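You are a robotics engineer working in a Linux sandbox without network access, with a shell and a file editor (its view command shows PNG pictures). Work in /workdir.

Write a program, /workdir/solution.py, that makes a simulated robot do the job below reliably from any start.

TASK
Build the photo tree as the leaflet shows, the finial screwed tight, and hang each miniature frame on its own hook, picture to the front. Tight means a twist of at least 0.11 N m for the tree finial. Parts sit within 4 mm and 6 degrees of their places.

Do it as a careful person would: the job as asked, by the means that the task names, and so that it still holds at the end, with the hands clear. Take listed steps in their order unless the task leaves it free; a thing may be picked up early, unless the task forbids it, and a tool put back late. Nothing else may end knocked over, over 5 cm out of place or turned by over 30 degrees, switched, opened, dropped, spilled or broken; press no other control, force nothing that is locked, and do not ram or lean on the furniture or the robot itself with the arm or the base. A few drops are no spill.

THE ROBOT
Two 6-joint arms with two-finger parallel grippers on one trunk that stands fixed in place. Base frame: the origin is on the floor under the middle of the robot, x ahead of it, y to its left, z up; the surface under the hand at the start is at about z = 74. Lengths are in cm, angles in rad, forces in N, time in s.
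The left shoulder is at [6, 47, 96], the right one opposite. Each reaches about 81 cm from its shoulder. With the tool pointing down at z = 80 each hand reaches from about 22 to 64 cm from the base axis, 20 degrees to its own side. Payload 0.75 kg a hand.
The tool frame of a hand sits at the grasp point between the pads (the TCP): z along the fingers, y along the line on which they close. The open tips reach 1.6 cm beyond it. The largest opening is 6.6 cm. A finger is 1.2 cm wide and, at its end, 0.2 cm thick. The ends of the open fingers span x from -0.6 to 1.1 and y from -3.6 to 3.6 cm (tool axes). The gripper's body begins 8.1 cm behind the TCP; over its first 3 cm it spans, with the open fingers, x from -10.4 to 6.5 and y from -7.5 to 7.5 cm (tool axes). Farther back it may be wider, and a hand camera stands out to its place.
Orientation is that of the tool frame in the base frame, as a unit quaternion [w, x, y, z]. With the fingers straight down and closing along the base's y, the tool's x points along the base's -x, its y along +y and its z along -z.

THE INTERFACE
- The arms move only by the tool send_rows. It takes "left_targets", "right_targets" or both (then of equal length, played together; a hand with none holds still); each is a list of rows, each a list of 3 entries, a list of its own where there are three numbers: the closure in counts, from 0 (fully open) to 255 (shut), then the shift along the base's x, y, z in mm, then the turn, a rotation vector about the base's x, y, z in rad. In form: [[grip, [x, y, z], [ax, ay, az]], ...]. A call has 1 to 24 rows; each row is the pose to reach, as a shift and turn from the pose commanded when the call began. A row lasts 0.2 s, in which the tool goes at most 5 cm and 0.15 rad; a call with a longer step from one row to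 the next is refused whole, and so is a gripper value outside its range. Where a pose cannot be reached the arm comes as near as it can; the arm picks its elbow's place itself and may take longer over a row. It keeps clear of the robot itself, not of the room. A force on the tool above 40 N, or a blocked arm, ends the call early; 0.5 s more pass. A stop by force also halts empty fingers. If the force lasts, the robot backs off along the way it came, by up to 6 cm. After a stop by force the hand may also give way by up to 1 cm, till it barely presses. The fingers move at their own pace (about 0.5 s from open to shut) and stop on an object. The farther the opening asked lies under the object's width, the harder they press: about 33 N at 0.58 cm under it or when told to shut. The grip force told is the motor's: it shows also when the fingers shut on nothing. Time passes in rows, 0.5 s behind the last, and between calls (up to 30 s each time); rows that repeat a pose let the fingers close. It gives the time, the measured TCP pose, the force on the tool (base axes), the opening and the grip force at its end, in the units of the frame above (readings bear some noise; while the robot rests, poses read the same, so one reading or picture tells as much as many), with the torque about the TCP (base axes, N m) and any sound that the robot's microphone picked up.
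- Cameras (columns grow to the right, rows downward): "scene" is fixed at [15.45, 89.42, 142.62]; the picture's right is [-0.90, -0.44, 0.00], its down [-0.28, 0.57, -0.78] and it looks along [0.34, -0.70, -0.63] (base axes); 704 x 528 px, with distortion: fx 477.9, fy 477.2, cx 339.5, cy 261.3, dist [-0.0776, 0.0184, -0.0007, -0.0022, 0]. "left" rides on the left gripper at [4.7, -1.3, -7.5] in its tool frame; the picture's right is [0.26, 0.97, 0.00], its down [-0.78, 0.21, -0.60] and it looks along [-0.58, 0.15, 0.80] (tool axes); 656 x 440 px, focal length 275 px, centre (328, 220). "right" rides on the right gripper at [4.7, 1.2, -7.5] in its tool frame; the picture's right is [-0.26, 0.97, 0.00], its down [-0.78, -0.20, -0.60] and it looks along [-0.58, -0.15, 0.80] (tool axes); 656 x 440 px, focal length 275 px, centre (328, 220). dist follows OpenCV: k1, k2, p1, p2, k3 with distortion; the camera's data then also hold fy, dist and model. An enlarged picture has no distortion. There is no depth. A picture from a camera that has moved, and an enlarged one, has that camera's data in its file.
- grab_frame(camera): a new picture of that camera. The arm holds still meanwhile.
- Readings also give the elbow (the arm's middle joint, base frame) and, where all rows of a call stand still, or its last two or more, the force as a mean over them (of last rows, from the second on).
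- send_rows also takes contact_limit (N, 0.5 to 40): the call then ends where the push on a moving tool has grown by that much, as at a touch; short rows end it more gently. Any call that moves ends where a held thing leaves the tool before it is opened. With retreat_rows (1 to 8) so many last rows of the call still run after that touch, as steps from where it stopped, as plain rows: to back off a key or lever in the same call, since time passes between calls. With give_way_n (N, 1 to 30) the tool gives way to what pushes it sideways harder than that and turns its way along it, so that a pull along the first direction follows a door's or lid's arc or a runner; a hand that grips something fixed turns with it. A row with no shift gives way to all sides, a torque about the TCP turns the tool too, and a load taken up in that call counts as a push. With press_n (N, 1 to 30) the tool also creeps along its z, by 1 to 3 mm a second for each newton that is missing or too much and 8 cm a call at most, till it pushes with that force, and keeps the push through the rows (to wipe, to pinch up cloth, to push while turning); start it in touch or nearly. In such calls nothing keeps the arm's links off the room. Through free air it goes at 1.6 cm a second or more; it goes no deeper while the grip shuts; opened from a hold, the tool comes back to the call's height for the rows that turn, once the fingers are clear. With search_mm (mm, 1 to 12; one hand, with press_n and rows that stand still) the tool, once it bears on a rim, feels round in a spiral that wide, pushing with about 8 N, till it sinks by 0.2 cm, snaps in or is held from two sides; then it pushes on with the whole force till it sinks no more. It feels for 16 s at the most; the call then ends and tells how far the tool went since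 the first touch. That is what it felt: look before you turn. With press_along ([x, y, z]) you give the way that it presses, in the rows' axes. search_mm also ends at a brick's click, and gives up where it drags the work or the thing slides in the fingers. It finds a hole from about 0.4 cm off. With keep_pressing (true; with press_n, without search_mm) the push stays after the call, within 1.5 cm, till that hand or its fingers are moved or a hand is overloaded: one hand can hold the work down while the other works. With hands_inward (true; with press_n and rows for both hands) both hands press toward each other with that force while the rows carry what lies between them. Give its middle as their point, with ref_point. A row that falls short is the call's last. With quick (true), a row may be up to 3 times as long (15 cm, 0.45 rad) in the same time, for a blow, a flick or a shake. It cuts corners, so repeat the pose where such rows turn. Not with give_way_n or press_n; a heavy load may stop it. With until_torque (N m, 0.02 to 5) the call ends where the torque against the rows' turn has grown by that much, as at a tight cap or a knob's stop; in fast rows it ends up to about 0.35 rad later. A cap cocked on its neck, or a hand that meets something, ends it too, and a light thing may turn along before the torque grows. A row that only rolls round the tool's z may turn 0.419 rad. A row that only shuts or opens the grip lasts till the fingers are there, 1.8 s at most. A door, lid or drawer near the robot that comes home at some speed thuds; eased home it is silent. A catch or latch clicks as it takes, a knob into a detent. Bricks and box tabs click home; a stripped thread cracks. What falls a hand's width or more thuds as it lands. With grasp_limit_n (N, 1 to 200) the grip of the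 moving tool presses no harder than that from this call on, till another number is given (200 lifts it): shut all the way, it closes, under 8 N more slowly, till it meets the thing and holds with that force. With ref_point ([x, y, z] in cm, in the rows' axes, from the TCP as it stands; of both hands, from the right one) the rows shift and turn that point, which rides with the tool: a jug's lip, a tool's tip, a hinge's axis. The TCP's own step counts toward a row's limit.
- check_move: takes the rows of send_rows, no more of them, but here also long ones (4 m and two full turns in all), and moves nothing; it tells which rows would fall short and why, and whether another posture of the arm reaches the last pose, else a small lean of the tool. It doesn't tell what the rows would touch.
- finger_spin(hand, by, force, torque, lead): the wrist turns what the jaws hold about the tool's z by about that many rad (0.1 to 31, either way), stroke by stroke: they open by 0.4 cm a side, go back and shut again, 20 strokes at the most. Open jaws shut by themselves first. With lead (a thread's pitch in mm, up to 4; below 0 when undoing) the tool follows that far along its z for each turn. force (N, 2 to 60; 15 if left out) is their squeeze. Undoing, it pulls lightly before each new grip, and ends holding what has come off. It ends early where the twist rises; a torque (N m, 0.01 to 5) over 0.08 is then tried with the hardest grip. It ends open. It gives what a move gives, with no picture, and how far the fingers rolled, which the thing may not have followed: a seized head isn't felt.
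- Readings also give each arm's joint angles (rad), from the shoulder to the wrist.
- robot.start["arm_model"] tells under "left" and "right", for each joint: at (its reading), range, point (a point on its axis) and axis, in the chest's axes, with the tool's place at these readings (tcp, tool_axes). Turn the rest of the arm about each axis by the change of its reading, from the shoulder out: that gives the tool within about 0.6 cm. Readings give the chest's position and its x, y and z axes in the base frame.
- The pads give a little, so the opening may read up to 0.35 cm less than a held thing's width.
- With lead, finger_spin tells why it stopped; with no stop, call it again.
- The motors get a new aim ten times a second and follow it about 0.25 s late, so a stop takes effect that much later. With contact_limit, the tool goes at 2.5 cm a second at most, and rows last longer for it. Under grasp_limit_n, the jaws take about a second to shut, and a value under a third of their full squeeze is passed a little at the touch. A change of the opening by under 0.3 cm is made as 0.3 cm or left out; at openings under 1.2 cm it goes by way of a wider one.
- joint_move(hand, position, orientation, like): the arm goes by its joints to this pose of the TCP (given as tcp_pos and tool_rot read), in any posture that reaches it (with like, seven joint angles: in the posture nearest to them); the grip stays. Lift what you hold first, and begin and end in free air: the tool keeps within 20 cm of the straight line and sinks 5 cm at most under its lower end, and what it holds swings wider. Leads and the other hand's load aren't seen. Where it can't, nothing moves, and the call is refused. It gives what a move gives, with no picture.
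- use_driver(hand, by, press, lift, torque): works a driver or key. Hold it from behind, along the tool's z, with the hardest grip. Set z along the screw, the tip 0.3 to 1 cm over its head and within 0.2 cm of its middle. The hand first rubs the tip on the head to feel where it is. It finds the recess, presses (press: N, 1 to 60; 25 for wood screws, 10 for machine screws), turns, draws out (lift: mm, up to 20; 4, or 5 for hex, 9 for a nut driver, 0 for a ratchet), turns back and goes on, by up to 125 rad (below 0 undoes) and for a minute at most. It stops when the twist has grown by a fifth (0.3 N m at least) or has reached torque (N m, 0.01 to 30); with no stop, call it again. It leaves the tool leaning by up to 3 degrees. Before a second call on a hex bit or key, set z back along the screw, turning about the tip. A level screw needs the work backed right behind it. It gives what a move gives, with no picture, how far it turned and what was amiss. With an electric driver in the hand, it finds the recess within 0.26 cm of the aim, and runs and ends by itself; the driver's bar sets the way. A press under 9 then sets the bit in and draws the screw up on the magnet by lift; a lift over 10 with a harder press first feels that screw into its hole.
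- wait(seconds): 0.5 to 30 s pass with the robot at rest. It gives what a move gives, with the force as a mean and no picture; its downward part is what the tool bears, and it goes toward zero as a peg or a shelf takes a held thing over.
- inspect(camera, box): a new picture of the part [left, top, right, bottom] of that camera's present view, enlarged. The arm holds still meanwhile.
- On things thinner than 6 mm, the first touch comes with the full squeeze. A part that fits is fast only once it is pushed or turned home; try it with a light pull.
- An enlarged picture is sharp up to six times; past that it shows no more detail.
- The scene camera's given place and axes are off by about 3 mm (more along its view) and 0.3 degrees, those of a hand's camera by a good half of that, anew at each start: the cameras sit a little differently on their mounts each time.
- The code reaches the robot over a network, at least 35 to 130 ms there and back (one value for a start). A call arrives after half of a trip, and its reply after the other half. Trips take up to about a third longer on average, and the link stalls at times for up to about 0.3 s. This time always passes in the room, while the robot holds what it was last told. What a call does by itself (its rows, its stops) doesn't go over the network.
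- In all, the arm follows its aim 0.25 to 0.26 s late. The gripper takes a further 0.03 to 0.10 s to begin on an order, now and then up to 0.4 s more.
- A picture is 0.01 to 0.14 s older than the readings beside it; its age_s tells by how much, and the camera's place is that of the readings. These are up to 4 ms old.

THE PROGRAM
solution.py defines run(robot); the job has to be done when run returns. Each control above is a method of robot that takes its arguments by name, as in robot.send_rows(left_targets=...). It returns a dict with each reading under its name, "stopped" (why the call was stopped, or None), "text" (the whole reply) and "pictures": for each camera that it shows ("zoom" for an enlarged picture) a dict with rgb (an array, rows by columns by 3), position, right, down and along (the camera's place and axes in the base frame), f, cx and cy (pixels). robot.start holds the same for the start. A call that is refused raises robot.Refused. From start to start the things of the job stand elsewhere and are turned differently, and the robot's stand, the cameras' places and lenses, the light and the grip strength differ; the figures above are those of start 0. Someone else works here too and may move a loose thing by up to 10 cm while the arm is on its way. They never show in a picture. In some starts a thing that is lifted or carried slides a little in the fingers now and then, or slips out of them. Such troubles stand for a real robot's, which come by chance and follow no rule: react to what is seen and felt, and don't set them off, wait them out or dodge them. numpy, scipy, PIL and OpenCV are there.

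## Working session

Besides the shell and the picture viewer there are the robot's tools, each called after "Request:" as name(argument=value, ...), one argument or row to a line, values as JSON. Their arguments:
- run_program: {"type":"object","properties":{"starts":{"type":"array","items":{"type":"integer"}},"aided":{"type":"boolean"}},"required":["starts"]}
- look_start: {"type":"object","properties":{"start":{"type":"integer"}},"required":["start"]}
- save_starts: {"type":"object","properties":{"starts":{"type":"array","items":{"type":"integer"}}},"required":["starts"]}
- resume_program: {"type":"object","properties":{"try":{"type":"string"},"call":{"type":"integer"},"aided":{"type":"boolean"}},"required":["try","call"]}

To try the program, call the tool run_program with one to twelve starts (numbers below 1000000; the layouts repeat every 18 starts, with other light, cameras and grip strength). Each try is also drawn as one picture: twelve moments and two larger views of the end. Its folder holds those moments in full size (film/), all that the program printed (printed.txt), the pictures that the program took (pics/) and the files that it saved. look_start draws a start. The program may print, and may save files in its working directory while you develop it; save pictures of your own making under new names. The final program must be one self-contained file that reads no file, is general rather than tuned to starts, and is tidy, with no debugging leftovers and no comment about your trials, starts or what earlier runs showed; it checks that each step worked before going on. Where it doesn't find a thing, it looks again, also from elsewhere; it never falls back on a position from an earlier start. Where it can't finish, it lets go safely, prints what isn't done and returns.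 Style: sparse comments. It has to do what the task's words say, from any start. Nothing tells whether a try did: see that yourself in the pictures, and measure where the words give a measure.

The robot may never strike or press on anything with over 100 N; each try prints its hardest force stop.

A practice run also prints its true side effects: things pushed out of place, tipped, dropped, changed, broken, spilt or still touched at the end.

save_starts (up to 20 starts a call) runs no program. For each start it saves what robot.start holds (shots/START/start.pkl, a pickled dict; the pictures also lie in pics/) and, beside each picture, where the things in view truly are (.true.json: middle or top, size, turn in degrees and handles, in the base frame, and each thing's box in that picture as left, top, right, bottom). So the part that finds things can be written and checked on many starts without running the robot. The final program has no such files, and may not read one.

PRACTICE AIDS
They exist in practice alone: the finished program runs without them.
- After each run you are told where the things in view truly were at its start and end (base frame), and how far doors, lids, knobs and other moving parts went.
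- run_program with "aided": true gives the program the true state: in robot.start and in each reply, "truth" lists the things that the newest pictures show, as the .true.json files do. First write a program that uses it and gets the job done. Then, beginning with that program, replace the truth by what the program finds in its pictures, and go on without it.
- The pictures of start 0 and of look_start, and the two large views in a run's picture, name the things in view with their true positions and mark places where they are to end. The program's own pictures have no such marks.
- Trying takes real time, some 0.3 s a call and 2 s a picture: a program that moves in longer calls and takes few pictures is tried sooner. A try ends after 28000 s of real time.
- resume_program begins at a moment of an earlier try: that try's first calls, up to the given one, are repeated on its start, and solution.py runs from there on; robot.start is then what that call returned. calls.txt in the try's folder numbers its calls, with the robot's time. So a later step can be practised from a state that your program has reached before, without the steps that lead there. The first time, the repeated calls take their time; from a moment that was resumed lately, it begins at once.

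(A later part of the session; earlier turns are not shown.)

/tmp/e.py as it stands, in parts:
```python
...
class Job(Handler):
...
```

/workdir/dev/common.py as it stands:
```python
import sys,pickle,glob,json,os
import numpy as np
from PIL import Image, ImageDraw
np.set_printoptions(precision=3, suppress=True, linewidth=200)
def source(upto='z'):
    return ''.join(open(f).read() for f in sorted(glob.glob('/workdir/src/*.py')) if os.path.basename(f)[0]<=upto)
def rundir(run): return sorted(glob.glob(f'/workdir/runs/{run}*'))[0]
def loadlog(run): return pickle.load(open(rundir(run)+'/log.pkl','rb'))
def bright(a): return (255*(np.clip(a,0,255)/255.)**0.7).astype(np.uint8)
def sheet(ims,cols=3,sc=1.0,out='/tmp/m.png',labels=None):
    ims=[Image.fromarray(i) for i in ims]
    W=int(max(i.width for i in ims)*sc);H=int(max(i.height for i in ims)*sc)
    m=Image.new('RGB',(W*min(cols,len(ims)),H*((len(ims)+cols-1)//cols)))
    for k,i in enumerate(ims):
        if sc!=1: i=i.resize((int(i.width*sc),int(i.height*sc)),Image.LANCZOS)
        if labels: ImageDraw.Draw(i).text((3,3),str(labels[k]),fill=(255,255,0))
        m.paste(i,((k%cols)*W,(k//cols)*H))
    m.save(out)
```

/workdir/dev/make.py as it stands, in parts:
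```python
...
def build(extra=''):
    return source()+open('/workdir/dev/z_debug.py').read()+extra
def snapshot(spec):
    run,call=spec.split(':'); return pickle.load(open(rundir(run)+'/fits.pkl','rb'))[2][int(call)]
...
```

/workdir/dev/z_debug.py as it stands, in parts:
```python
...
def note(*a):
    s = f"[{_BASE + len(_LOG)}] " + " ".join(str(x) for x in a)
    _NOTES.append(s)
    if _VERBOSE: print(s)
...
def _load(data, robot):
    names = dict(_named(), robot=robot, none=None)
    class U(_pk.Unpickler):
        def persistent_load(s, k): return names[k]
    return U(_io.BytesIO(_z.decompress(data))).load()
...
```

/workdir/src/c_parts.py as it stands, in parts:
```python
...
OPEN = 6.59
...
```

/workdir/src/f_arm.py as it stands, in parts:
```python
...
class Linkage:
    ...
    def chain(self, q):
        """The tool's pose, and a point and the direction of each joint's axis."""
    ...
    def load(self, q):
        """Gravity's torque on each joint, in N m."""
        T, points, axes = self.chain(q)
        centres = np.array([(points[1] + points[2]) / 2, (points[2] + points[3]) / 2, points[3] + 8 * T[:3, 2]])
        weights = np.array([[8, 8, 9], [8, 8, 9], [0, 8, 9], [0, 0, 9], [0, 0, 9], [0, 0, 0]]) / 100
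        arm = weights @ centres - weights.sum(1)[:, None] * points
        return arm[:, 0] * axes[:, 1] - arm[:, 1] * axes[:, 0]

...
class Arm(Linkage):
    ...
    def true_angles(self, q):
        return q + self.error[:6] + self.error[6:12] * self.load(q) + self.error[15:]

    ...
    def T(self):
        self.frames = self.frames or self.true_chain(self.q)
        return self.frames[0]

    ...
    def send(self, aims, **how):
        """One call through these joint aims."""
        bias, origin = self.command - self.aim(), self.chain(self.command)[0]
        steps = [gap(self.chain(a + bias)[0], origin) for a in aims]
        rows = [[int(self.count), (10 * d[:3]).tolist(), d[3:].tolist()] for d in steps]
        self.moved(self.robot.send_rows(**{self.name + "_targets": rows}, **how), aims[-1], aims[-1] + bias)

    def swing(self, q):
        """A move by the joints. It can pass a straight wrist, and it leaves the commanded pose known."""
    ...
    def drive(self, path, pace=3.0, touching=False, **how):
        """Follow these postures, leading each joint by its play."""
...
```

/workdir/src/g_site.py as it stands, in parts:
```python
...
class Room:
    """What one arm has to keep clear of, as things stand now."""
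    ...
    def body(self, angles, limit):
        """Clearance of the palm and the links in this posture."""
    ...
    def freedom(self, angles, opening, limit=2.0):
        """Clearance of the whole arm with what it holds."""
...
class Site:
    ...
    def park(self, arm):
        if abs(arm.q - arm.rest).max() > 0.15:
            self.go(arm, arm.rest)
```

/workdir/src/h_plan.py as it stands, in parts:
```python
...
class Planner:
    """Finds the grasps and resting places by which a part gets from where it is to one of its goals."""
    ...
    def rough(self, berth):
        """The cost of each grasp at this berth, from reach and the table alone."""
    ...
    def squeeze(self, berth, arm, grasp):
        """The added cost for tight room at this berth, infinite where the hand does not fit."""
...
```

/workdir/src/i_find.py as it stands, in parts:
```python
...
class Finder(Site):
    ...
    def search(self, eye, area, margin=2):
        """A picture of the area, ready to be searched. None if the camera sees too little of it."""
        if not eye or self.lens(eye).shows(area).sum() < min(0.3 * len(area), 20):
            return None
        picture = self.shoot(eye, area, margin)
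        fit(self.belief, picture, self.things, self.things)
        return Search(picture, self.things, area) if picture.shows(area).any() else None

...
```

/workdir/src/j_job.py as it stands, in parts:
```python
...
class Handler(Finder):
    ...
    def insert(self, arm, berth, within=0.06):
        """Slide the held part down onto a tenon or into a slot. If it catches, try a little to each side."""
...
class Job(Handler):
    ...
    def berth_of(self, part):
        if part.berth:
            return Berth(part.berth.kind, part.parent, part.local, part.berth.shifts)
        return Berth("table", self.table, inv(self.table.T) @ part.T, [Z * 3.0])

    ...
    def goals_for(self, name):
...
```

```bash
cd /workdir; grep -l "via zero" runs/*/printed.txt | while read f; do echo $f; cut -c1-200 $f | head -30; done; cat > /tmp/t.py <<'E'
import sys; sys.path.insert(0,'/workdir/dev')
from make import *
exec(build()); _VERBOSE=True
import types
for spec,h in (('030_start11:887','right'),('030_start5:332','left'),('030_start4:339','right')):
    job=_load(snapshot(spec),types.SimpleNamespace()); a=getattr(job,h); room=Room(job,a); q=a.true_angles(a.q)
    print(spec,q,a.T[:3,3],a.T[:3,2],room.freedom(q,a.opening),room.body(q,2),'rest',a.rest,room.freedom(a.true_angles(a.rest),a.opening), room.body(a.true_angles(a.rest),2))
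    f=q*(1,1,1,1,-1,1); print('  flipped',a.chain(f)[0][:3,3],room.freedom(f,a.opening))
E
python3 /tmp/t.py
```

```text
runs/020_start4/printed.txt
start [-0.    0.01 -0.    0.    0.01 -0.  ] 3.8 []
pure [ 0.    0.    0.01 -0.02 -0.01  0.03] 6.5 []
back [-0.   -0.01  0.   -0.   -0.01 -0.  ] 9.2 []
to zero [ 0.    0.01 -0.01 -0.08  0.01  0.08] 11.2 []
on [-0.   -0.    0.    0.1  -0.01 -0.1 ] 13.3 []
via zero [ 0.   -0.    0.    0.01 -0.   -0.01] 16.1 []
mixed [ 0.   -0.01  0.    0.04  0.01 -0.04] 18.9 []
back [-0.01  0.    0.   -0.02 -0.    0.01] 21.8 []
mixed j4 [ 0.01  0.   -0.01  0.07 -0.01 -0.06] 25.3 []
back [-0.02  0.   -0.01  0.06  0.02 -0.07] 29.4 []
joint_move [-0.01 -0.    0.02 -0.02  0.02  0.01] 31.0 []
chest axes: [[1.0, 0.0, 0.0], [0.0, 1.0, 0.0], [0.0, 0.0, 1.0]]
joint_move [ 0.    0.03 -0.    0.   -0.    0.  ] 32.5 []
chest axes: [[1.0, 0.0, 0.0], [0.0, 1.0, 0.0], [0.0, 0.0, 1.0]]
joint_move [-0.    0.    0.02 -0.    0.01 -0.  ] 35.1 []
chest axes: [[1.0, 0.0, 0.0], [0.0, 1.0, 0.0], [0.0, 0.0, 1.0]]
joint_move [ 0.    0.03  0.   -0.   -0.    0.  ] 37.7 []
chest axes: [[1.0, 0.0, 0.0], [0.0, 1.0, 0.0], [0.0, 0.0, 1.0]]
calls 14 wall 15 cpu 1
030_start11:887 [ 0.68  0.6   1.02 -0.03  0.21  0.38] [ 61.08  -2.4  111.14] [ 0.75  0.61 -0.25] 2.0 2 rest [ 0.7  -1.3   2.75  0.    1.1   0.  ] 0.3 2
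  flipped [ 61.36  -1.76 119.34] 2.0
030_start5:332 [ 0.59  0.75  1.29  2.09 -0.28 -1.11] [64.77 13.73 89.43] [ 0.8  -0.24 -0.56] 2.0 2 rest [ 0.7  -1.3   2.75  0.    1.1   0.  ] 0.3 2
  flipped [61.67  4.33 94.07] 2.0
030_start4:339 [ 0.86 -0.19  2.57  1.26 -0.28 -0.56] [ 33.3  -23.34  92.53] [ 0.68  0.38 -0.63] 2.0 2 rest [ 0.7  -1.3   2.75  0.    1.1   0.  ] 0.3 2
  flipped [ 23.55 -18.46  90.12] 0.3
```

```bash
cd /workdir; cat > dev/x_flip.py <<'E'

def _run(robot):
    job = Job(robot); job.park(job.left); a = job.right; room = Room(job, a); rng = np.random.default_rng(int(robot.start["left_tcp_pos"][0] * 100))
    a.swing(a.q); bad = 0
    for k in range(24):
        while True:
            q = rng.uniform((0.2, -0.6, 1.0, -2.2, 0.3, -2), (1.3, 0.7, 2.8, 2.2, 0.3, 2)); q[4] *= np.sign(a.q[4]); f = q * (1, 1, 1, 1, -1, 1)
            if all(a.chain(v)[0][2, 3] > 97 and 25 < a.chain(v)[0][0, 3] < 58 and room.freedom(v, OPEN) > 1.9 for v in [f] + [a.q + (q - a.q) * t for t in np.linspace(0.1, 1, 10)]): break
        try:
            a.drive([q]); before = a.q.copy()
            if k % 2: a.drive([f])
            else:
                aim = a.aim(); a.send([aim + (f - q) * t for t in (0.2, 0.4, 0.6, 0.8, 1, 1)])
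            note(k, np.round(q, 2), np.round(a.q - f, 2))
            if abs(a.q - f).max() > 0.08: print(k, np.round(q, 2), np.round(a.q - f, 2))
        except Stopped as e: print("STOP", k, q, a.q, e); a.swing(a.q)
E
python3 dev/make.py dev/x_flip.py; cat > /tmp/t.py <<'E'
import sys; sys.path.insert(0,'/workdir/dev')
from make import *
exec(build()); _VERBOSE=True
import types
job=_load(snapshot('030_start9:378'),types.SimpleNamespace()); p=job.parts['plate']; pl=Planner(job,p)
b=job.berth_of(p); g=job.goals_for('plate')[0]
for name,be in (('start',b),('goal',g)):
    c=pl.rough(be); print(name,be.T[:3,3],np.isfinite(c).sum())
    for i in np.argsort(c)[:400]:
        if np.isfinite(c[i]):
            s=pl.squeeze(be,*pl.options[i]); a,gr=pl.options[i]
            if np.isfinite(s): print('  ',i,a.name,gr.width,gr.T[:3,1],gr.T[:3,2],round(c[i],1),round(s,1))
E
python3 /tmp/t.py | awk '{print}' | cut -c1-100 | head -120
```

```text
start [75.87 36.38 74.09] 14
   128 left 0.36 [ 0. -1.  0.] [ 0.5   0.   -0.87] 2.0 0.0
   125 left 0.36 [0. 1. 0.] [ 0.5   0.   -0.87] 2.2 0.0
   142 left 0.36 [ 0. -1.  0.] [ 0.5   0.   -0.87] 2.4 2.3
   126 left 0.36 [0. 1. 0.] [ 0.71  0.   -0.71] 2.5 0.0
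   139 left 0.36 [0. 1. 0.] [ 0.5   0.   -0.87] 2.6 2.2
   127 left 0.36 [ 0. -1.  0.] [ 0.71  0.   -0.71] 2.6 0.0
   140 left 0.36 [0. 1. 0.] [ 0.71  0.   -0.71] 2.7 1.6
   141 left 0.36 [ 0. -1.  0.] [ 0.71  0.   -0.71] 2.8 1.6
goal [31.97  4.94 75.17] 112
   199 right 6.0 [-1.  0.  0.] [ 0.    0.67 -0.74] 0.3 1.7
   37 left 6.0 [-1.  0.  0.] [ 0.    0.67 -0.74] 0.3 1.3
```

Request:
run_program(
  starts=[4,5],
)

```text
start 4: the program ran to its end; ended at 214 s after 65 calls; force stops 0; side effects: none; picture: runs/031_start4/film.png
truly, at the start (base frame, cm): plain trunk piece middle [49.8, 17.4, 79.1], turned -96.0 degrees; long branch middle [41.1, 36.9, 77.5], turned -6.0 degrees; plain trunk piece middle [42.8, 18.1, 79.1], turned -96.0 degrees; middle branch middle [44.5, 30.6, 77.5], turned -6.0 degrees; threaded trunk piece middle [35.8, 18.7, 78.8], turned -96.0 degrees; short branch middle [48.4, 24.1, 77.5], turned -6.0 degrees; title plate middle [33.6, -40.5, 76.0], turned -86.0 degrees; red miniature frame middle [42.1, -39.9, 78.6], turned -86.0 degrees; blue miniature frame middle [50.0, -31.0, 78.6], turned -86.0 degrees; green miniature frame middle [42.7, -48.2, 78.6], turned -86.0 degrees; yellow miniature frame middle [50.6, -39.3, 78.6], turned -86.0 degrees; white miniature frame middle [51.1, -47.6, 78.6], turned -86.0 degrees; purple miniature frame middle [41.5, -31.6, 78.6], turned -86.0 degrees; tree finial middle [27.7, 21.8, 76.1], turned 52.0 degrees; tree foot middle [45.0, -8.0, 75.8], turned -90.0 degrees; miniature board middle [41.1, -40.0, 74.8], turned -86.0 degrees
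truly, at the end (base frame, cm): plain trunk piece middle [49.8, 17.4, 79.1], turned -96.0 degrees; long branch middle [41.1, 36.9, 77.5], turned -6.0 degrees; plain trunk piece middle [42.8, 18.1, 79.1], turned -96.0 degrees; middle branch middle [44.5, 30.6, 77.5], turned -6.0 degrees; threaded trunk piece middle [35.8, 18.7, 78.8], turned -96.0 degrees; short branch middle [48.4, 24.1, 77.5], turned -6.0 degrees; title plate middle [33.6, -40.5, 76.0], turned -86.0 degrees; red miniature frame middle [42.1, -39.9, 78.6], turned -86.0 degrees; blue miniature frame middle [50.0, -31.0, 78.6], turned -86.0 degrees; green miniature frame middle [42.7, -48.2, 78.6], turned -86.0 degrees; yellow miniature frame middle [50.6, -39.3, 78.6], turned -86.0 degrees; white miniature frame middle [51.1, -47.6, 78.6], turned -86.0 degrees; purple miniature frame middle [41.5, -31.6, 78.6], turned -86.0 degrees; tree finial middle [27.7, 21.8, 76.1], turned 52.0 degrees; branch board middle [40.2, 27.9, 75.4], turned -96.0 degrees
calls 65 wall 133 cpu 1

start 5: the program ran to its end; ended at 199 s after 63 calls; force stops 0; side effects: none; picture: runs/031_start5/film.png
truly, at the start (base frame, cm): plain trunk piece middle [56.4, 26.9, 79.1], turned -85.0 degrees; long branch middle [44.4, 44.6, 77.5], turned 5.0 degrees; plain trunk piece middle [49.4, 26.4, 79.1], turned -85.0 degrees; middle branch middle [48.9, 39.0, 77.5], turned 5.0 degrees; threaded trunk piece middle [42.4, 25.8, 78.8], turned -85.0 degrees; short branch middle [65.3, 15.6, 75.7], turned 45.0 degrees; title plate middle [39.2, -31.8, 76.0], turned -93.0 degrees; red miniature frame middle [47.7, -32.2, 78.6], turned -93.0 degrees; blue miniature frame middle [56.5, -24.3, 78.6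], turned -93.0 degrees; green miniature frame middle [47.3, -40.5, 78.6], turned -93.0 degrees; yellow miniature frame middle [56.2, -32.6, 78.6], turned -93.0 degrees; white miniature frame middle [55.8, -40.9, 78.6], turned -93.0 degrees; purple miniature frame middle [48.0, -23.9, 78.6], turned -93.0 degrees; tree finial middle [43.1, 33.4, 76.1], turned 168.0 degrees; miniature board middle [46.7, -32.1, 74.8], turned -93.0 degrees; tree foot middle [50.0, 2.0, 75.8], turned -90.0 degrees
truly, at the end (base frame, cm): plain trunk piece middle [56.4, 26.9, 79.1], turned -85.0 degrees; long branch middle [44.4, 44.6, 77.5], turned 5.0 degrees; plain trunk piece middle [49.4, 26.4, 79.1], turned -85.0 degrees; middle branch middle [48.9, 39.0, 77.5], turned 5.0 degrees; threaded trunk piece middle [42.4, 25.8, 78.8], turned -85.0 degrees; short branch middle [65.3, 15.6, 75.7], turned 45.0 degrees; title plate middle [39.2, -31.8, 76.0], turned -93.0 degrees; red miniature frame middle [47.7, -32.2, 78.6], turned -93.0 degrees; blue miniature frame middle [56.5, -24.3, 78.6], turned -93.0 degrees; green miniature frame middle [47.3, -40.5, 78.6], turned -93.0 degrees; white miniature frame middle [55.8, -40.9, 78.6], turned -93.0 degrees; purple miniature frame middle [48.0, -23.9, 78.6], turned -93.0 degrees; tree finial middle [43.1, 33.4, 76.1], turned 168.0 degrees; tree foot middle [50.0, 2.0, 75.8], turned -90.0 degrees; branch board middle [45.1, 35.6, 75.4], turned -85.0 degrees
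calls 63 wall 124 cpu 1
```

```bash
cd /workdir; grep -E "stock|candidate|rests|pinned" runs/030_start9/notes.txt | cut -c1-150; grep -hE "stock" runs/029*/notes.txt runs/030*/notes.txt | cut -c1-50 | sed 's/.*stock//' | paste - - - - ; grep -hE "rests" runs/029*/notes.txt runs/030*/notes.txt | python3 -c "
import sys,re
v=[(max(float(x) for x in re.findall(r':(\d\.\d+)',l)),l.count(':'),l.split()[-1]) for l in sys.stdin]; print(sorted(v)[:40])"
```

```text
[5] candidate branch board [46.5 31.2 74. ] 0.87 scene
[6] rests ['0:0.86', '0:0.86'] 1
[6] stock [0.87 0.87 0.88] [('low', 1), ('upp', 0), ('thr', 2)]
[6] pinned branch board [46.5 31.3 74.9] -101 0 0.76
[7] candidate frame board [ 44.2 -32.8  74. ] 0.85 scene
[8] rests ['0:0.82', '0:0.83'] 1
[8] stock [0.76 0.74 0.79 0.78 0.69 0.77 0.85] [('red', 1), ('blu', 3), ('gre', 2), ('yel', 4), ('whi', 5), ('pur', 0), ('pla', 6)]
[8] pinned frame board [ 44.1 -32.8  74.8] -101 0 0.79
[11] stock [0.81 0.72 0.82 0.78 0.68 0.6  0.47] [('red', 1), ('blu', 3), ('gre', 2), ('yel', 4), ('whi', 5), ('pur', 0)]
[15] stock [0.87 0.87 0.88] [('low', 0), ('upp', 1), ('thr', 2)]
[17] candidate foot [50.  -3.2 74. ] 0.71 scene
[21] rests ['0:0.55', '0:0.55'] 2
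[23] candidate foot [50.1 -3.2 74. ] 0.60 right
[26] rests ['0:0.54', '0:0.55'] 2
[30] candidate foot [50.1 -3.  74. ] 0.69 left
[35] rests ['0:0.67', '0:0.67'] 2
[35] pinned foot [50.1 -3.1 75.8] -90 0 0.75
[35] pinned foot [50.1 -3.1 75.8] -90 0 0.77
[39] candidate long [49.4 43.2 74.1] 0.88 scene
[42] rests ['0:0.89', '58:0.63', '82:0.56', '168:0.57', '1:0.86', '0:0.93b', '0:0.85b'] 2
[42] pinned long [48.1 40.5 77.4] -12 1 0.88
[42] pinned long [48.1 40.5 77.5] -11 0 0.85
[44] candidate middle [51.8 35.8 74.8] 0.83 scene
[47] rests ['1:0.86', '2:0.70', '86:0.47', '178:0.56', '1:0.86', '0:0.90b', '0:0.79b'] 2
[47] pinned middle [50.8 33.8 77.4] -11 0 0.84
[47] pinned middle [50.8 33.8 77.4] -11 0 0.91
[49] candidate short [54.3 27.9 75.8] 0.75 scene
[52] rests ['1:0.81', '68:0.47', '115:0.40', '175:0.58', '1:0.83', '0:0.85b', '0:0.68b'] 2
[52] pinned short [54.1 27.1 77.4] -11 0 0.76
[52] pinned short [54.  27.1 77.4] -11 0 0.91
[54] candidate finial [34.2 24.3 77.4] 0.79 scene
[57] rests ['2:0.83', '58:0.66', '59:0.61', '155:0.63', '179:0.63', '146:0.63'] 2
[57] pinned finial [34.4 24.8 76.1] 48 1 0.77
[57] pinned finial [34.3 24.7 76.1] 48 1 0.70
[59] candidate plate [76.4 37.8 74.9] 0.69 scene
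[63] rests ['3:0.46', '97:0.46', '85:0.46'] 2
[63] candidate plate [ 46.5 -24.6  74.6] 0.30 scene
[63] candidate plate [ 44.9 -32.8  74.6] 0.30 scene
[66] candidate plate [0.  0.  0.6] 0.30 left
[66] candidate plate [ 46.5 -24.6  74.6] 0.30 left
[66] candidate plate [ 44.9 -32.8  74.6] 0.30 left
[68] candidate plate [50.3 40.6 74.7] 0.32 left
[68] candidate plate [45.8 41.5 74.7] 0.31 left
[68] candidate plate [ 46.5 -24.6  74.6] 0.30 left
[70] candidate plate [76.8 36.6 74.5] 0.69 left
[74] rests ['2:0.44', '84:0.45', '84:0.45'] 2
[74] candidate plate [ 46.5 -24.6  74.6] 0.30 left
[74] candidate plate [ 44.9 -32.8  74.6] 0.30 left
[77] candidate plate [76.8 36.3 74.3] 0.73 left
[78] rests ['16:0.48', '84:0.51', '58:0.63'] 1
[78] pinned plate [74.8 37.  74.9] 75 57 0.64
 [0.82 0.59 0.84] [('low', 0), ('upp', 1)	 [0.72 0.71 0.73 0.75 0.61 0.72 0.76] [('	 [0.82 0.81 0.84 0.82 0.55 0.7  0.76] [(	 [0.87 0.85 0.86] [('low', 0), ('upp', 1
 [0.83 0.81 0.85] [('low', 0), ('upp', 1)	 [0.75 0.76 0.76 0.77 0.67 0.77 0.85] [('	 [0.81 0.76 0.86 0.83 0.74 0.68 0.78] [(	 [0.83 0.81 0.84] [('low', 0), ('upp', 1
 [0.85 0.83 0.83] [('low', 0), ('upp', 1)	 [0.78 0.74 0.81 0.75 0.69 0.79 0.88] [('	 [0.83 0.61 0.85 0.8  0.65 0.87 0.66] [(	 [0.87 0.85 0.85] [('low', 1), ('upp', 0
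 [0.72 0.3  0.58] [('low', 0), ('thr', 1)	 [0.73 0.73 0.73 0.74 0.65 0.74 0.74] [('	 [0.8  0.76 0.8  0.79 0.62 0.75 0.77] [(	 [0.89 0.87 0.69] [('low', 0), ('upp', 1
 [0.86 0.84 0.89] [('low', 0), ('upp', 1)	 [0.73 0.59 0.75 0.71 0.66 0.35 0.47] [('	 [0.81 0.79 0.84 0.82 0.65 0.8  0.55] [(	 [0.88 0.84 0.86] [('low', 1), ('upp', 0
 [0.91 0.9  0.88] [('low', 1), ('upp', 0)	 [0.31 0.19 0.17 0.21 0.17 0.08 0.31] []	 [0.74 0.78 0.79 0.79 0.66 0.79 0.83] [(	 [0.8  0.77 0.79 0.81 0.71 0.79 0.83] [(
 [0.93 0.91 0.88] [('low', 1), ('upp', 0	 [0.89 0.88 0.91] [('low', 1), ('upp', 0)	 [0.8  0.78 0.81 0.79 0.73 0.8  0.89] [('	 [0.8  0.77 0.83 0.78 0.7  0.81 0.89] [(
 [0.89 0.89 0.91] [('low', 1), ('upp', 0	 [0.81 0.79 0.86] [('low', 0), ('upp', 1)	 [0.72 0.74 0.76 0.77 0.66 0.77 0.86] [('	 [0.83 0.79 0.84 0.82 0.62 0.78 0.86] [(
 [0.82 0.81 0.87] [('low', 0), ('upp', 1	 [0.88 0.66 0.82] [('low', 0), ('upp', 1)	 [0.75 0.74 0.77 0.76 0.54 0.78 0.86] [('	 [0.79 0.77 0.81 0.77 0.63 0.79 0.87] [(
 [0.89 0.86 0.85] [('low', 0), ('upp', 1	 [0.82 0.53 0.74] [('low', 0), ('upp', 1)	 [0.75 0.75 0.78 0.76 0.63 0.78 0.84] [('	 [0.78 0.77 0.82 0.77 0.58 0.79 0.84] [(
 [0.84 0.83 0.78] [('low', 1), ('upp', 0	 [0.85 0.69 0.82] [('low', 0), ('upp', 1)	 [0.75 0.75 0.78 0.76 0.58 0.79 0.85] [('	 [0.83 0.81 0.83 0.81 0.41 0.79 0.86] [(
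 [0.84 0.84 0.74] [('low', 0), ('upp', 1	 [0.87 0.87 0.88] [('low', 1), ('upp', 0)	 [0.76 0.74 0.79 0.78 0.69 0.77 0.85] [('	 [0.81 0.72 0.82 0.78 0.68 0.6  0.47] [(
 [0.87 0.87 0.88] [('low', 0), ('upp', 1			
[(0.29, 6, '2'), (0.3, 6, '2'), (0.35, 6, '2'), (0.37, 6, '2'), (0.38, 6, '2'), (0.45, 3, '2'), (0.46, 3, '2'), (0.46, 6, '2'), (0.47, 6, '1'), (0.48, 6, '1'), (0.48, 7, '2'), (0.49, 5, '2'), (0.5, 2, '2'), (0.51, 2, '2'), (0.51, 5, '2'), (0.52, 2, '2'), (0.52, 2, '2'), (0.52, 6, '2'), (0.53, 2, '2'), (0.54, 6, '1'), (0.54, 6, '1'), (0.55, 2, '2'), (0.55, 2, '2'), (0.55, 2, '2'), (0.55, 2, '2'), (0.55, 2, '2'), (0.57, 2, '2'), (0.57, 2, '2'), (0.57, 7, '1'), (0.58, 6, '1'), (0.58, 6, '1'), (0.58, 7, '1'), (0.6, 2, '2'), (0.6, 2, '2'), (0.63, 2, '2'), (0.63, 2, '2'), (0.63, 3, '1'), (0.65, 2, '2'), (0.65, 2, '2'), (0.67, 2, '1')]
```

```bash
cd /workdir; grep -nE "^(75[4-6]|77[5-9]|78[0-9]|790) " runs/030_start3/calls.txt | tr '\n' ' '; C=3 S=0.62 python3 dev/show.py 030_start3 754-756 775-787
```

```text
754:754 1155.2 s grab_frame 755:755 1155.6 s inspect 756:756 1155.8 s inspect 775:775 1189.3 s grab_frame 776:776 1189.9 s inspect 777:777 1190.3 s inspect 778:778 1192.5 s send_rows 779:779 1194.1 s send_rows 780:780 1194.2 s inspect 781:781 1194.7 s inspect 782:782 1196.8 s send_rows 783:783 1196.8 s inspect 784:784 1197.2 s inspect 785:785 1197.8 s grab_frame 786:786 1198.2 s inspect 787:787 1198.7 s inspect 788:788 1201.0 s send_rows 789:789 1201.1 s inspect 790:790 1201.5 s inspect 
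```

View /tmp/m.png

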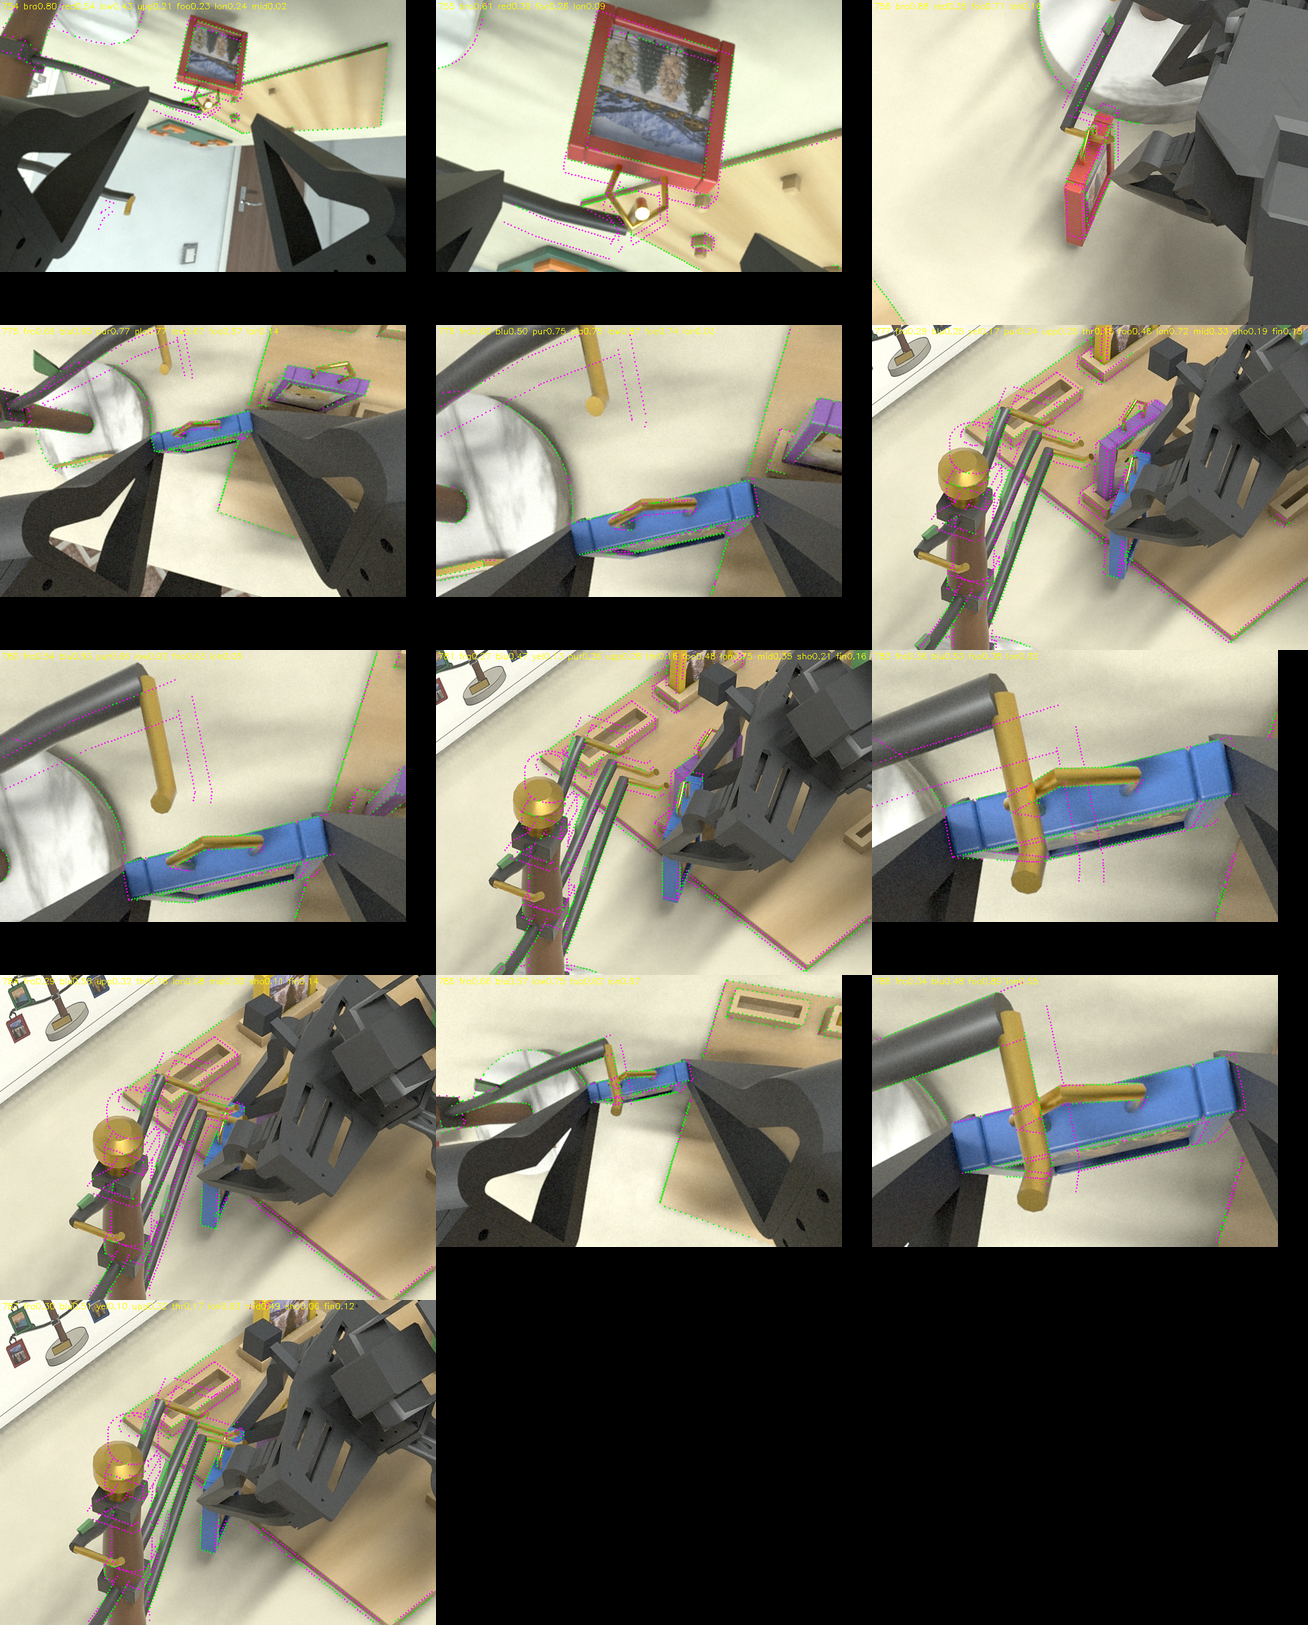

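```bash
cd /workdir; python3 - <<'E'
import sys; sys.path.insert(0,'/workdir/dev')
from common import *
_,log=pickle.load(open(f'/workdir/runs/030_start11/log.pkl','rb'))
for i in list(range(667,692)):
    n,k,d=log[i]
    if n=='send_rows': print(i+1,len(k['right_targets']),np.array(k['right_targets'][-1][1]),np.array(k['right_targets'][-1][2]),np.delete(d['right_joint angles'],2),np.array(d['right_tcp_pos']),d['right_wrist_force'])
E
grep -h gripped runs/030*/notes.txt | python3 -c "
import sys,re,numpy as np
for l in sys.stdin:
    v=np.array(re.search(r'\[([^\[]*)\]\$',l.strip()).group(1).split(),float)
    if abs(v[:3]).max()>1.15: print(l.strip())"; grep -h ready runs/030*/notes.txt | cut -c1-60 | paste - - - | head -30
```

```text
668 8 [ 14.684 -31.453 -41.251] [-0.134  0.038 -0.135] [ 0.574  0.237  2.34   1.456 -0.386 -1.016] [ 43.23 -31.83  83.24] [-6.5, -7.0, 2.1]
672 6 [ 13.896   1.478 -16.53 ] [0.006 0.007 0.   ] [ 0.553  0.316  2.286  1.389 -0.375 -0.96 ] [ 44.74 -31.55  81.62] [-8.4, -3.4, 4.5]
673 5 [-1.577 -2.018  9.485] [ 0.012 -0.018  0.001] [ 0.548  0.314  2.293  1.358 -0.372 -0.932] [ 44.74 -31.72  81.64] [4.0, 4.2, -7.2]
677 6 [ 14.324  -2.094 -28.419] [-0.014  0.023 -0.001] [ 0.517  0.398  2.253  1.215 -0.37  -0.81 ] [ 46.03 -32.04  79.6 ] [-8.8, -3.6, 3.6]
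678 5 [0.692 2.091 1.439] [-0.007 -0.001 -0.003] [ 0.518  0.4    2.241  1.285 -0.37  -0.88 ] [ 46.15 -32.05  79.67] [-7.1, -3.7, 2.3]
679 5 [ 0.076  0.759 10.673] [ 0.024 -0.017  0.003] [ 0.522  0.391  2.243  1.272 -0.361 -0.86 ] [ 46.16 -31.7   79.94] [8.3, 5.9, -7.8]
680 5 [-0.564 -2.649 -1.276] [-0.003  0.004  0.003] [ 0.518  0.391  2.248  1.25  -0.361 -0.845] [ 46.07 -31.79  79.87] [7.7, 7.3, -8.0]
681 5 [ 0.119 -1.94  -0.604] [-0.002  0.005 -0.002] [ 0.51   0.389  2.253  1.218 -0.358 -0.819] [ 46.13 -32.08  79.86] [6.9, 5.2, -5.8]
682 5 [ -2.53    1.154 -11.707] [-0.021  0.022 -0.003] [ 0.515  0.396  2.253  1.265 -0.36  -0.86 ] [ 45.8  -32.15  79.48] [-7.5, -4.8, 5.0]
683 2 [0. 0. 0.] [0. 0. 0.] [ 0.518  0.396  2.251  1.276 -0.365 -0.867] [ 45.85 -32.11  79.55] [-2.7, -2.8, 4.3]
684 8 [ 2.436  1.239 42.388] [ 0.016 -0.029 -0.001] [ 0.52   0.304  2.251  1.51  -0.351 -1.115] [ 45.82 -32.09  82.46] [0.6, 1.4, -7.7]
688 24 [-139.224  282.267   77.48 ] [-0.012 -0.003  0.302] [ 1.232  0.372  1.745  2.271 -0.785 -1.672] [32.59 -3.98 91.1 ] [-3.3, -12.6, -1.3]
692 5 [6.416 5.818 9.846] [ 0.024 -0.039 -0.006] [ 1.239  0.375  1.731  2.22  -0.794 -1.623] [33.02 -3.46 91.9 ] [-3.7, -11.7, -0.1]
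[683] gripped red 5.11 5.2 [-3.2 -2.  -2.9 -0.2  0.7 -0. ]
[111] ready [ 0.6  0.9 17.6  0.2 -0.  -0.2]	[148] ready [ 0.2  0.  29.5 -0.   0.1  0.1]	[198] ready [-0.6  0.1 16.8  0.  -0.  -0.1]
[239] ready [-1.  -0.7 25.5  0.   0.6  0.1]	[280] ready [ 0.2  0.4 16.9  0.1 -0.1  0.1]	[321] ready [-0.3 -0.4 23.9 -0.   0.1  0. ]
[364] ready [-0.2  0.4 10.   0.1 -0.  -0.4]	[412] ready [ 0.3  0.   6.5  0.2 -0.4  0.2]	[99] ready [ 0.5 -2.  18.5 -0.5  0.1  0.1]
[142] ready [-0.1  0.7 30.6  0.2 -0.2 -0.2]	[187] ready [-0.3 -0.  17.6 -0.2  0.3  0.2]	[204] ready [-0.1  0.1 17.1 -0.1  0.1  0.4]
[240] ready [-0.2  0.  29.5  0.2 -0.1 -0.2]	[276] ready [ 0.2 -0.2 16.5 -0.1  0.  -0.3]	[316] ready [-0.1 -0.3 22.6  0.  -0.1 -0. ]
[360] ready [ 0.5  0.3  9.8 -0.2  0.1 -0.4]	[376] ready [-0.2  0.8 12.1  0.3  0.1 -0.6]	[387] ready [ 0.4  0.2 10.1  0.   0.1 -0. ]
[404] ready [-0.6  0.4  8.4 -0.3  0.1 -0.1]	[442] ready [-0.3  0.2  6.4  0.2 -0.1 -0.1]	[101] ready [ 0.1  0.1 18.8 -0.1  0.1  0.2]
[118] ready [-2.2 -0.9 16.2  0.   1.  -0.2]	[153] ready [ 0.1 -0.1 30.2 -0.2  0.1 -0. ]	[192] ready [ 0.1  0.5 18.2 -0.1  0.1  0. ]
[234] ready [ 0.6  1.1 30.  -0.1  0.3 -0.2]	[274] ready [-0.5  0.1 17.5  0.2  0.1  0.1]	[308] ready [ 0.  -0.2 23.3  0.  -0.2 -0.2]
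[156] ready [-0.2 -0.1 17.8  0.  -0.1  0. ]	[192] ready [ 0.4  0.2 29.1  0.2  0.1  0.1]	[231] ready [-0.1 -0.3 17.3  0.2  0.  -0.2]
[270] ready [-0.1  0.3 31.4 -0.1  0.1  0.1]	[307] ready [-0.  -0.4 17.6 -0.1 -0.2  0. ]	[132] ready [-0.   0.4 18.1  0.1  0.1 -0.2]
[181] ready [-0.4 -0.7 30.   0.   0.1 -0. ]	[229] ready [-1.2 -0.5 16.7 -0.1  0.3  0.2]	[273] ready [ 0.1 -0.  28.5  0.   0.1  0.1]
[319] ready [-0.4  1.1 18.   0.4 -0.3  0.5]	[365] ready [ 0.1 -0.3 21.5 -0.1  0.4 -0.3]	
```

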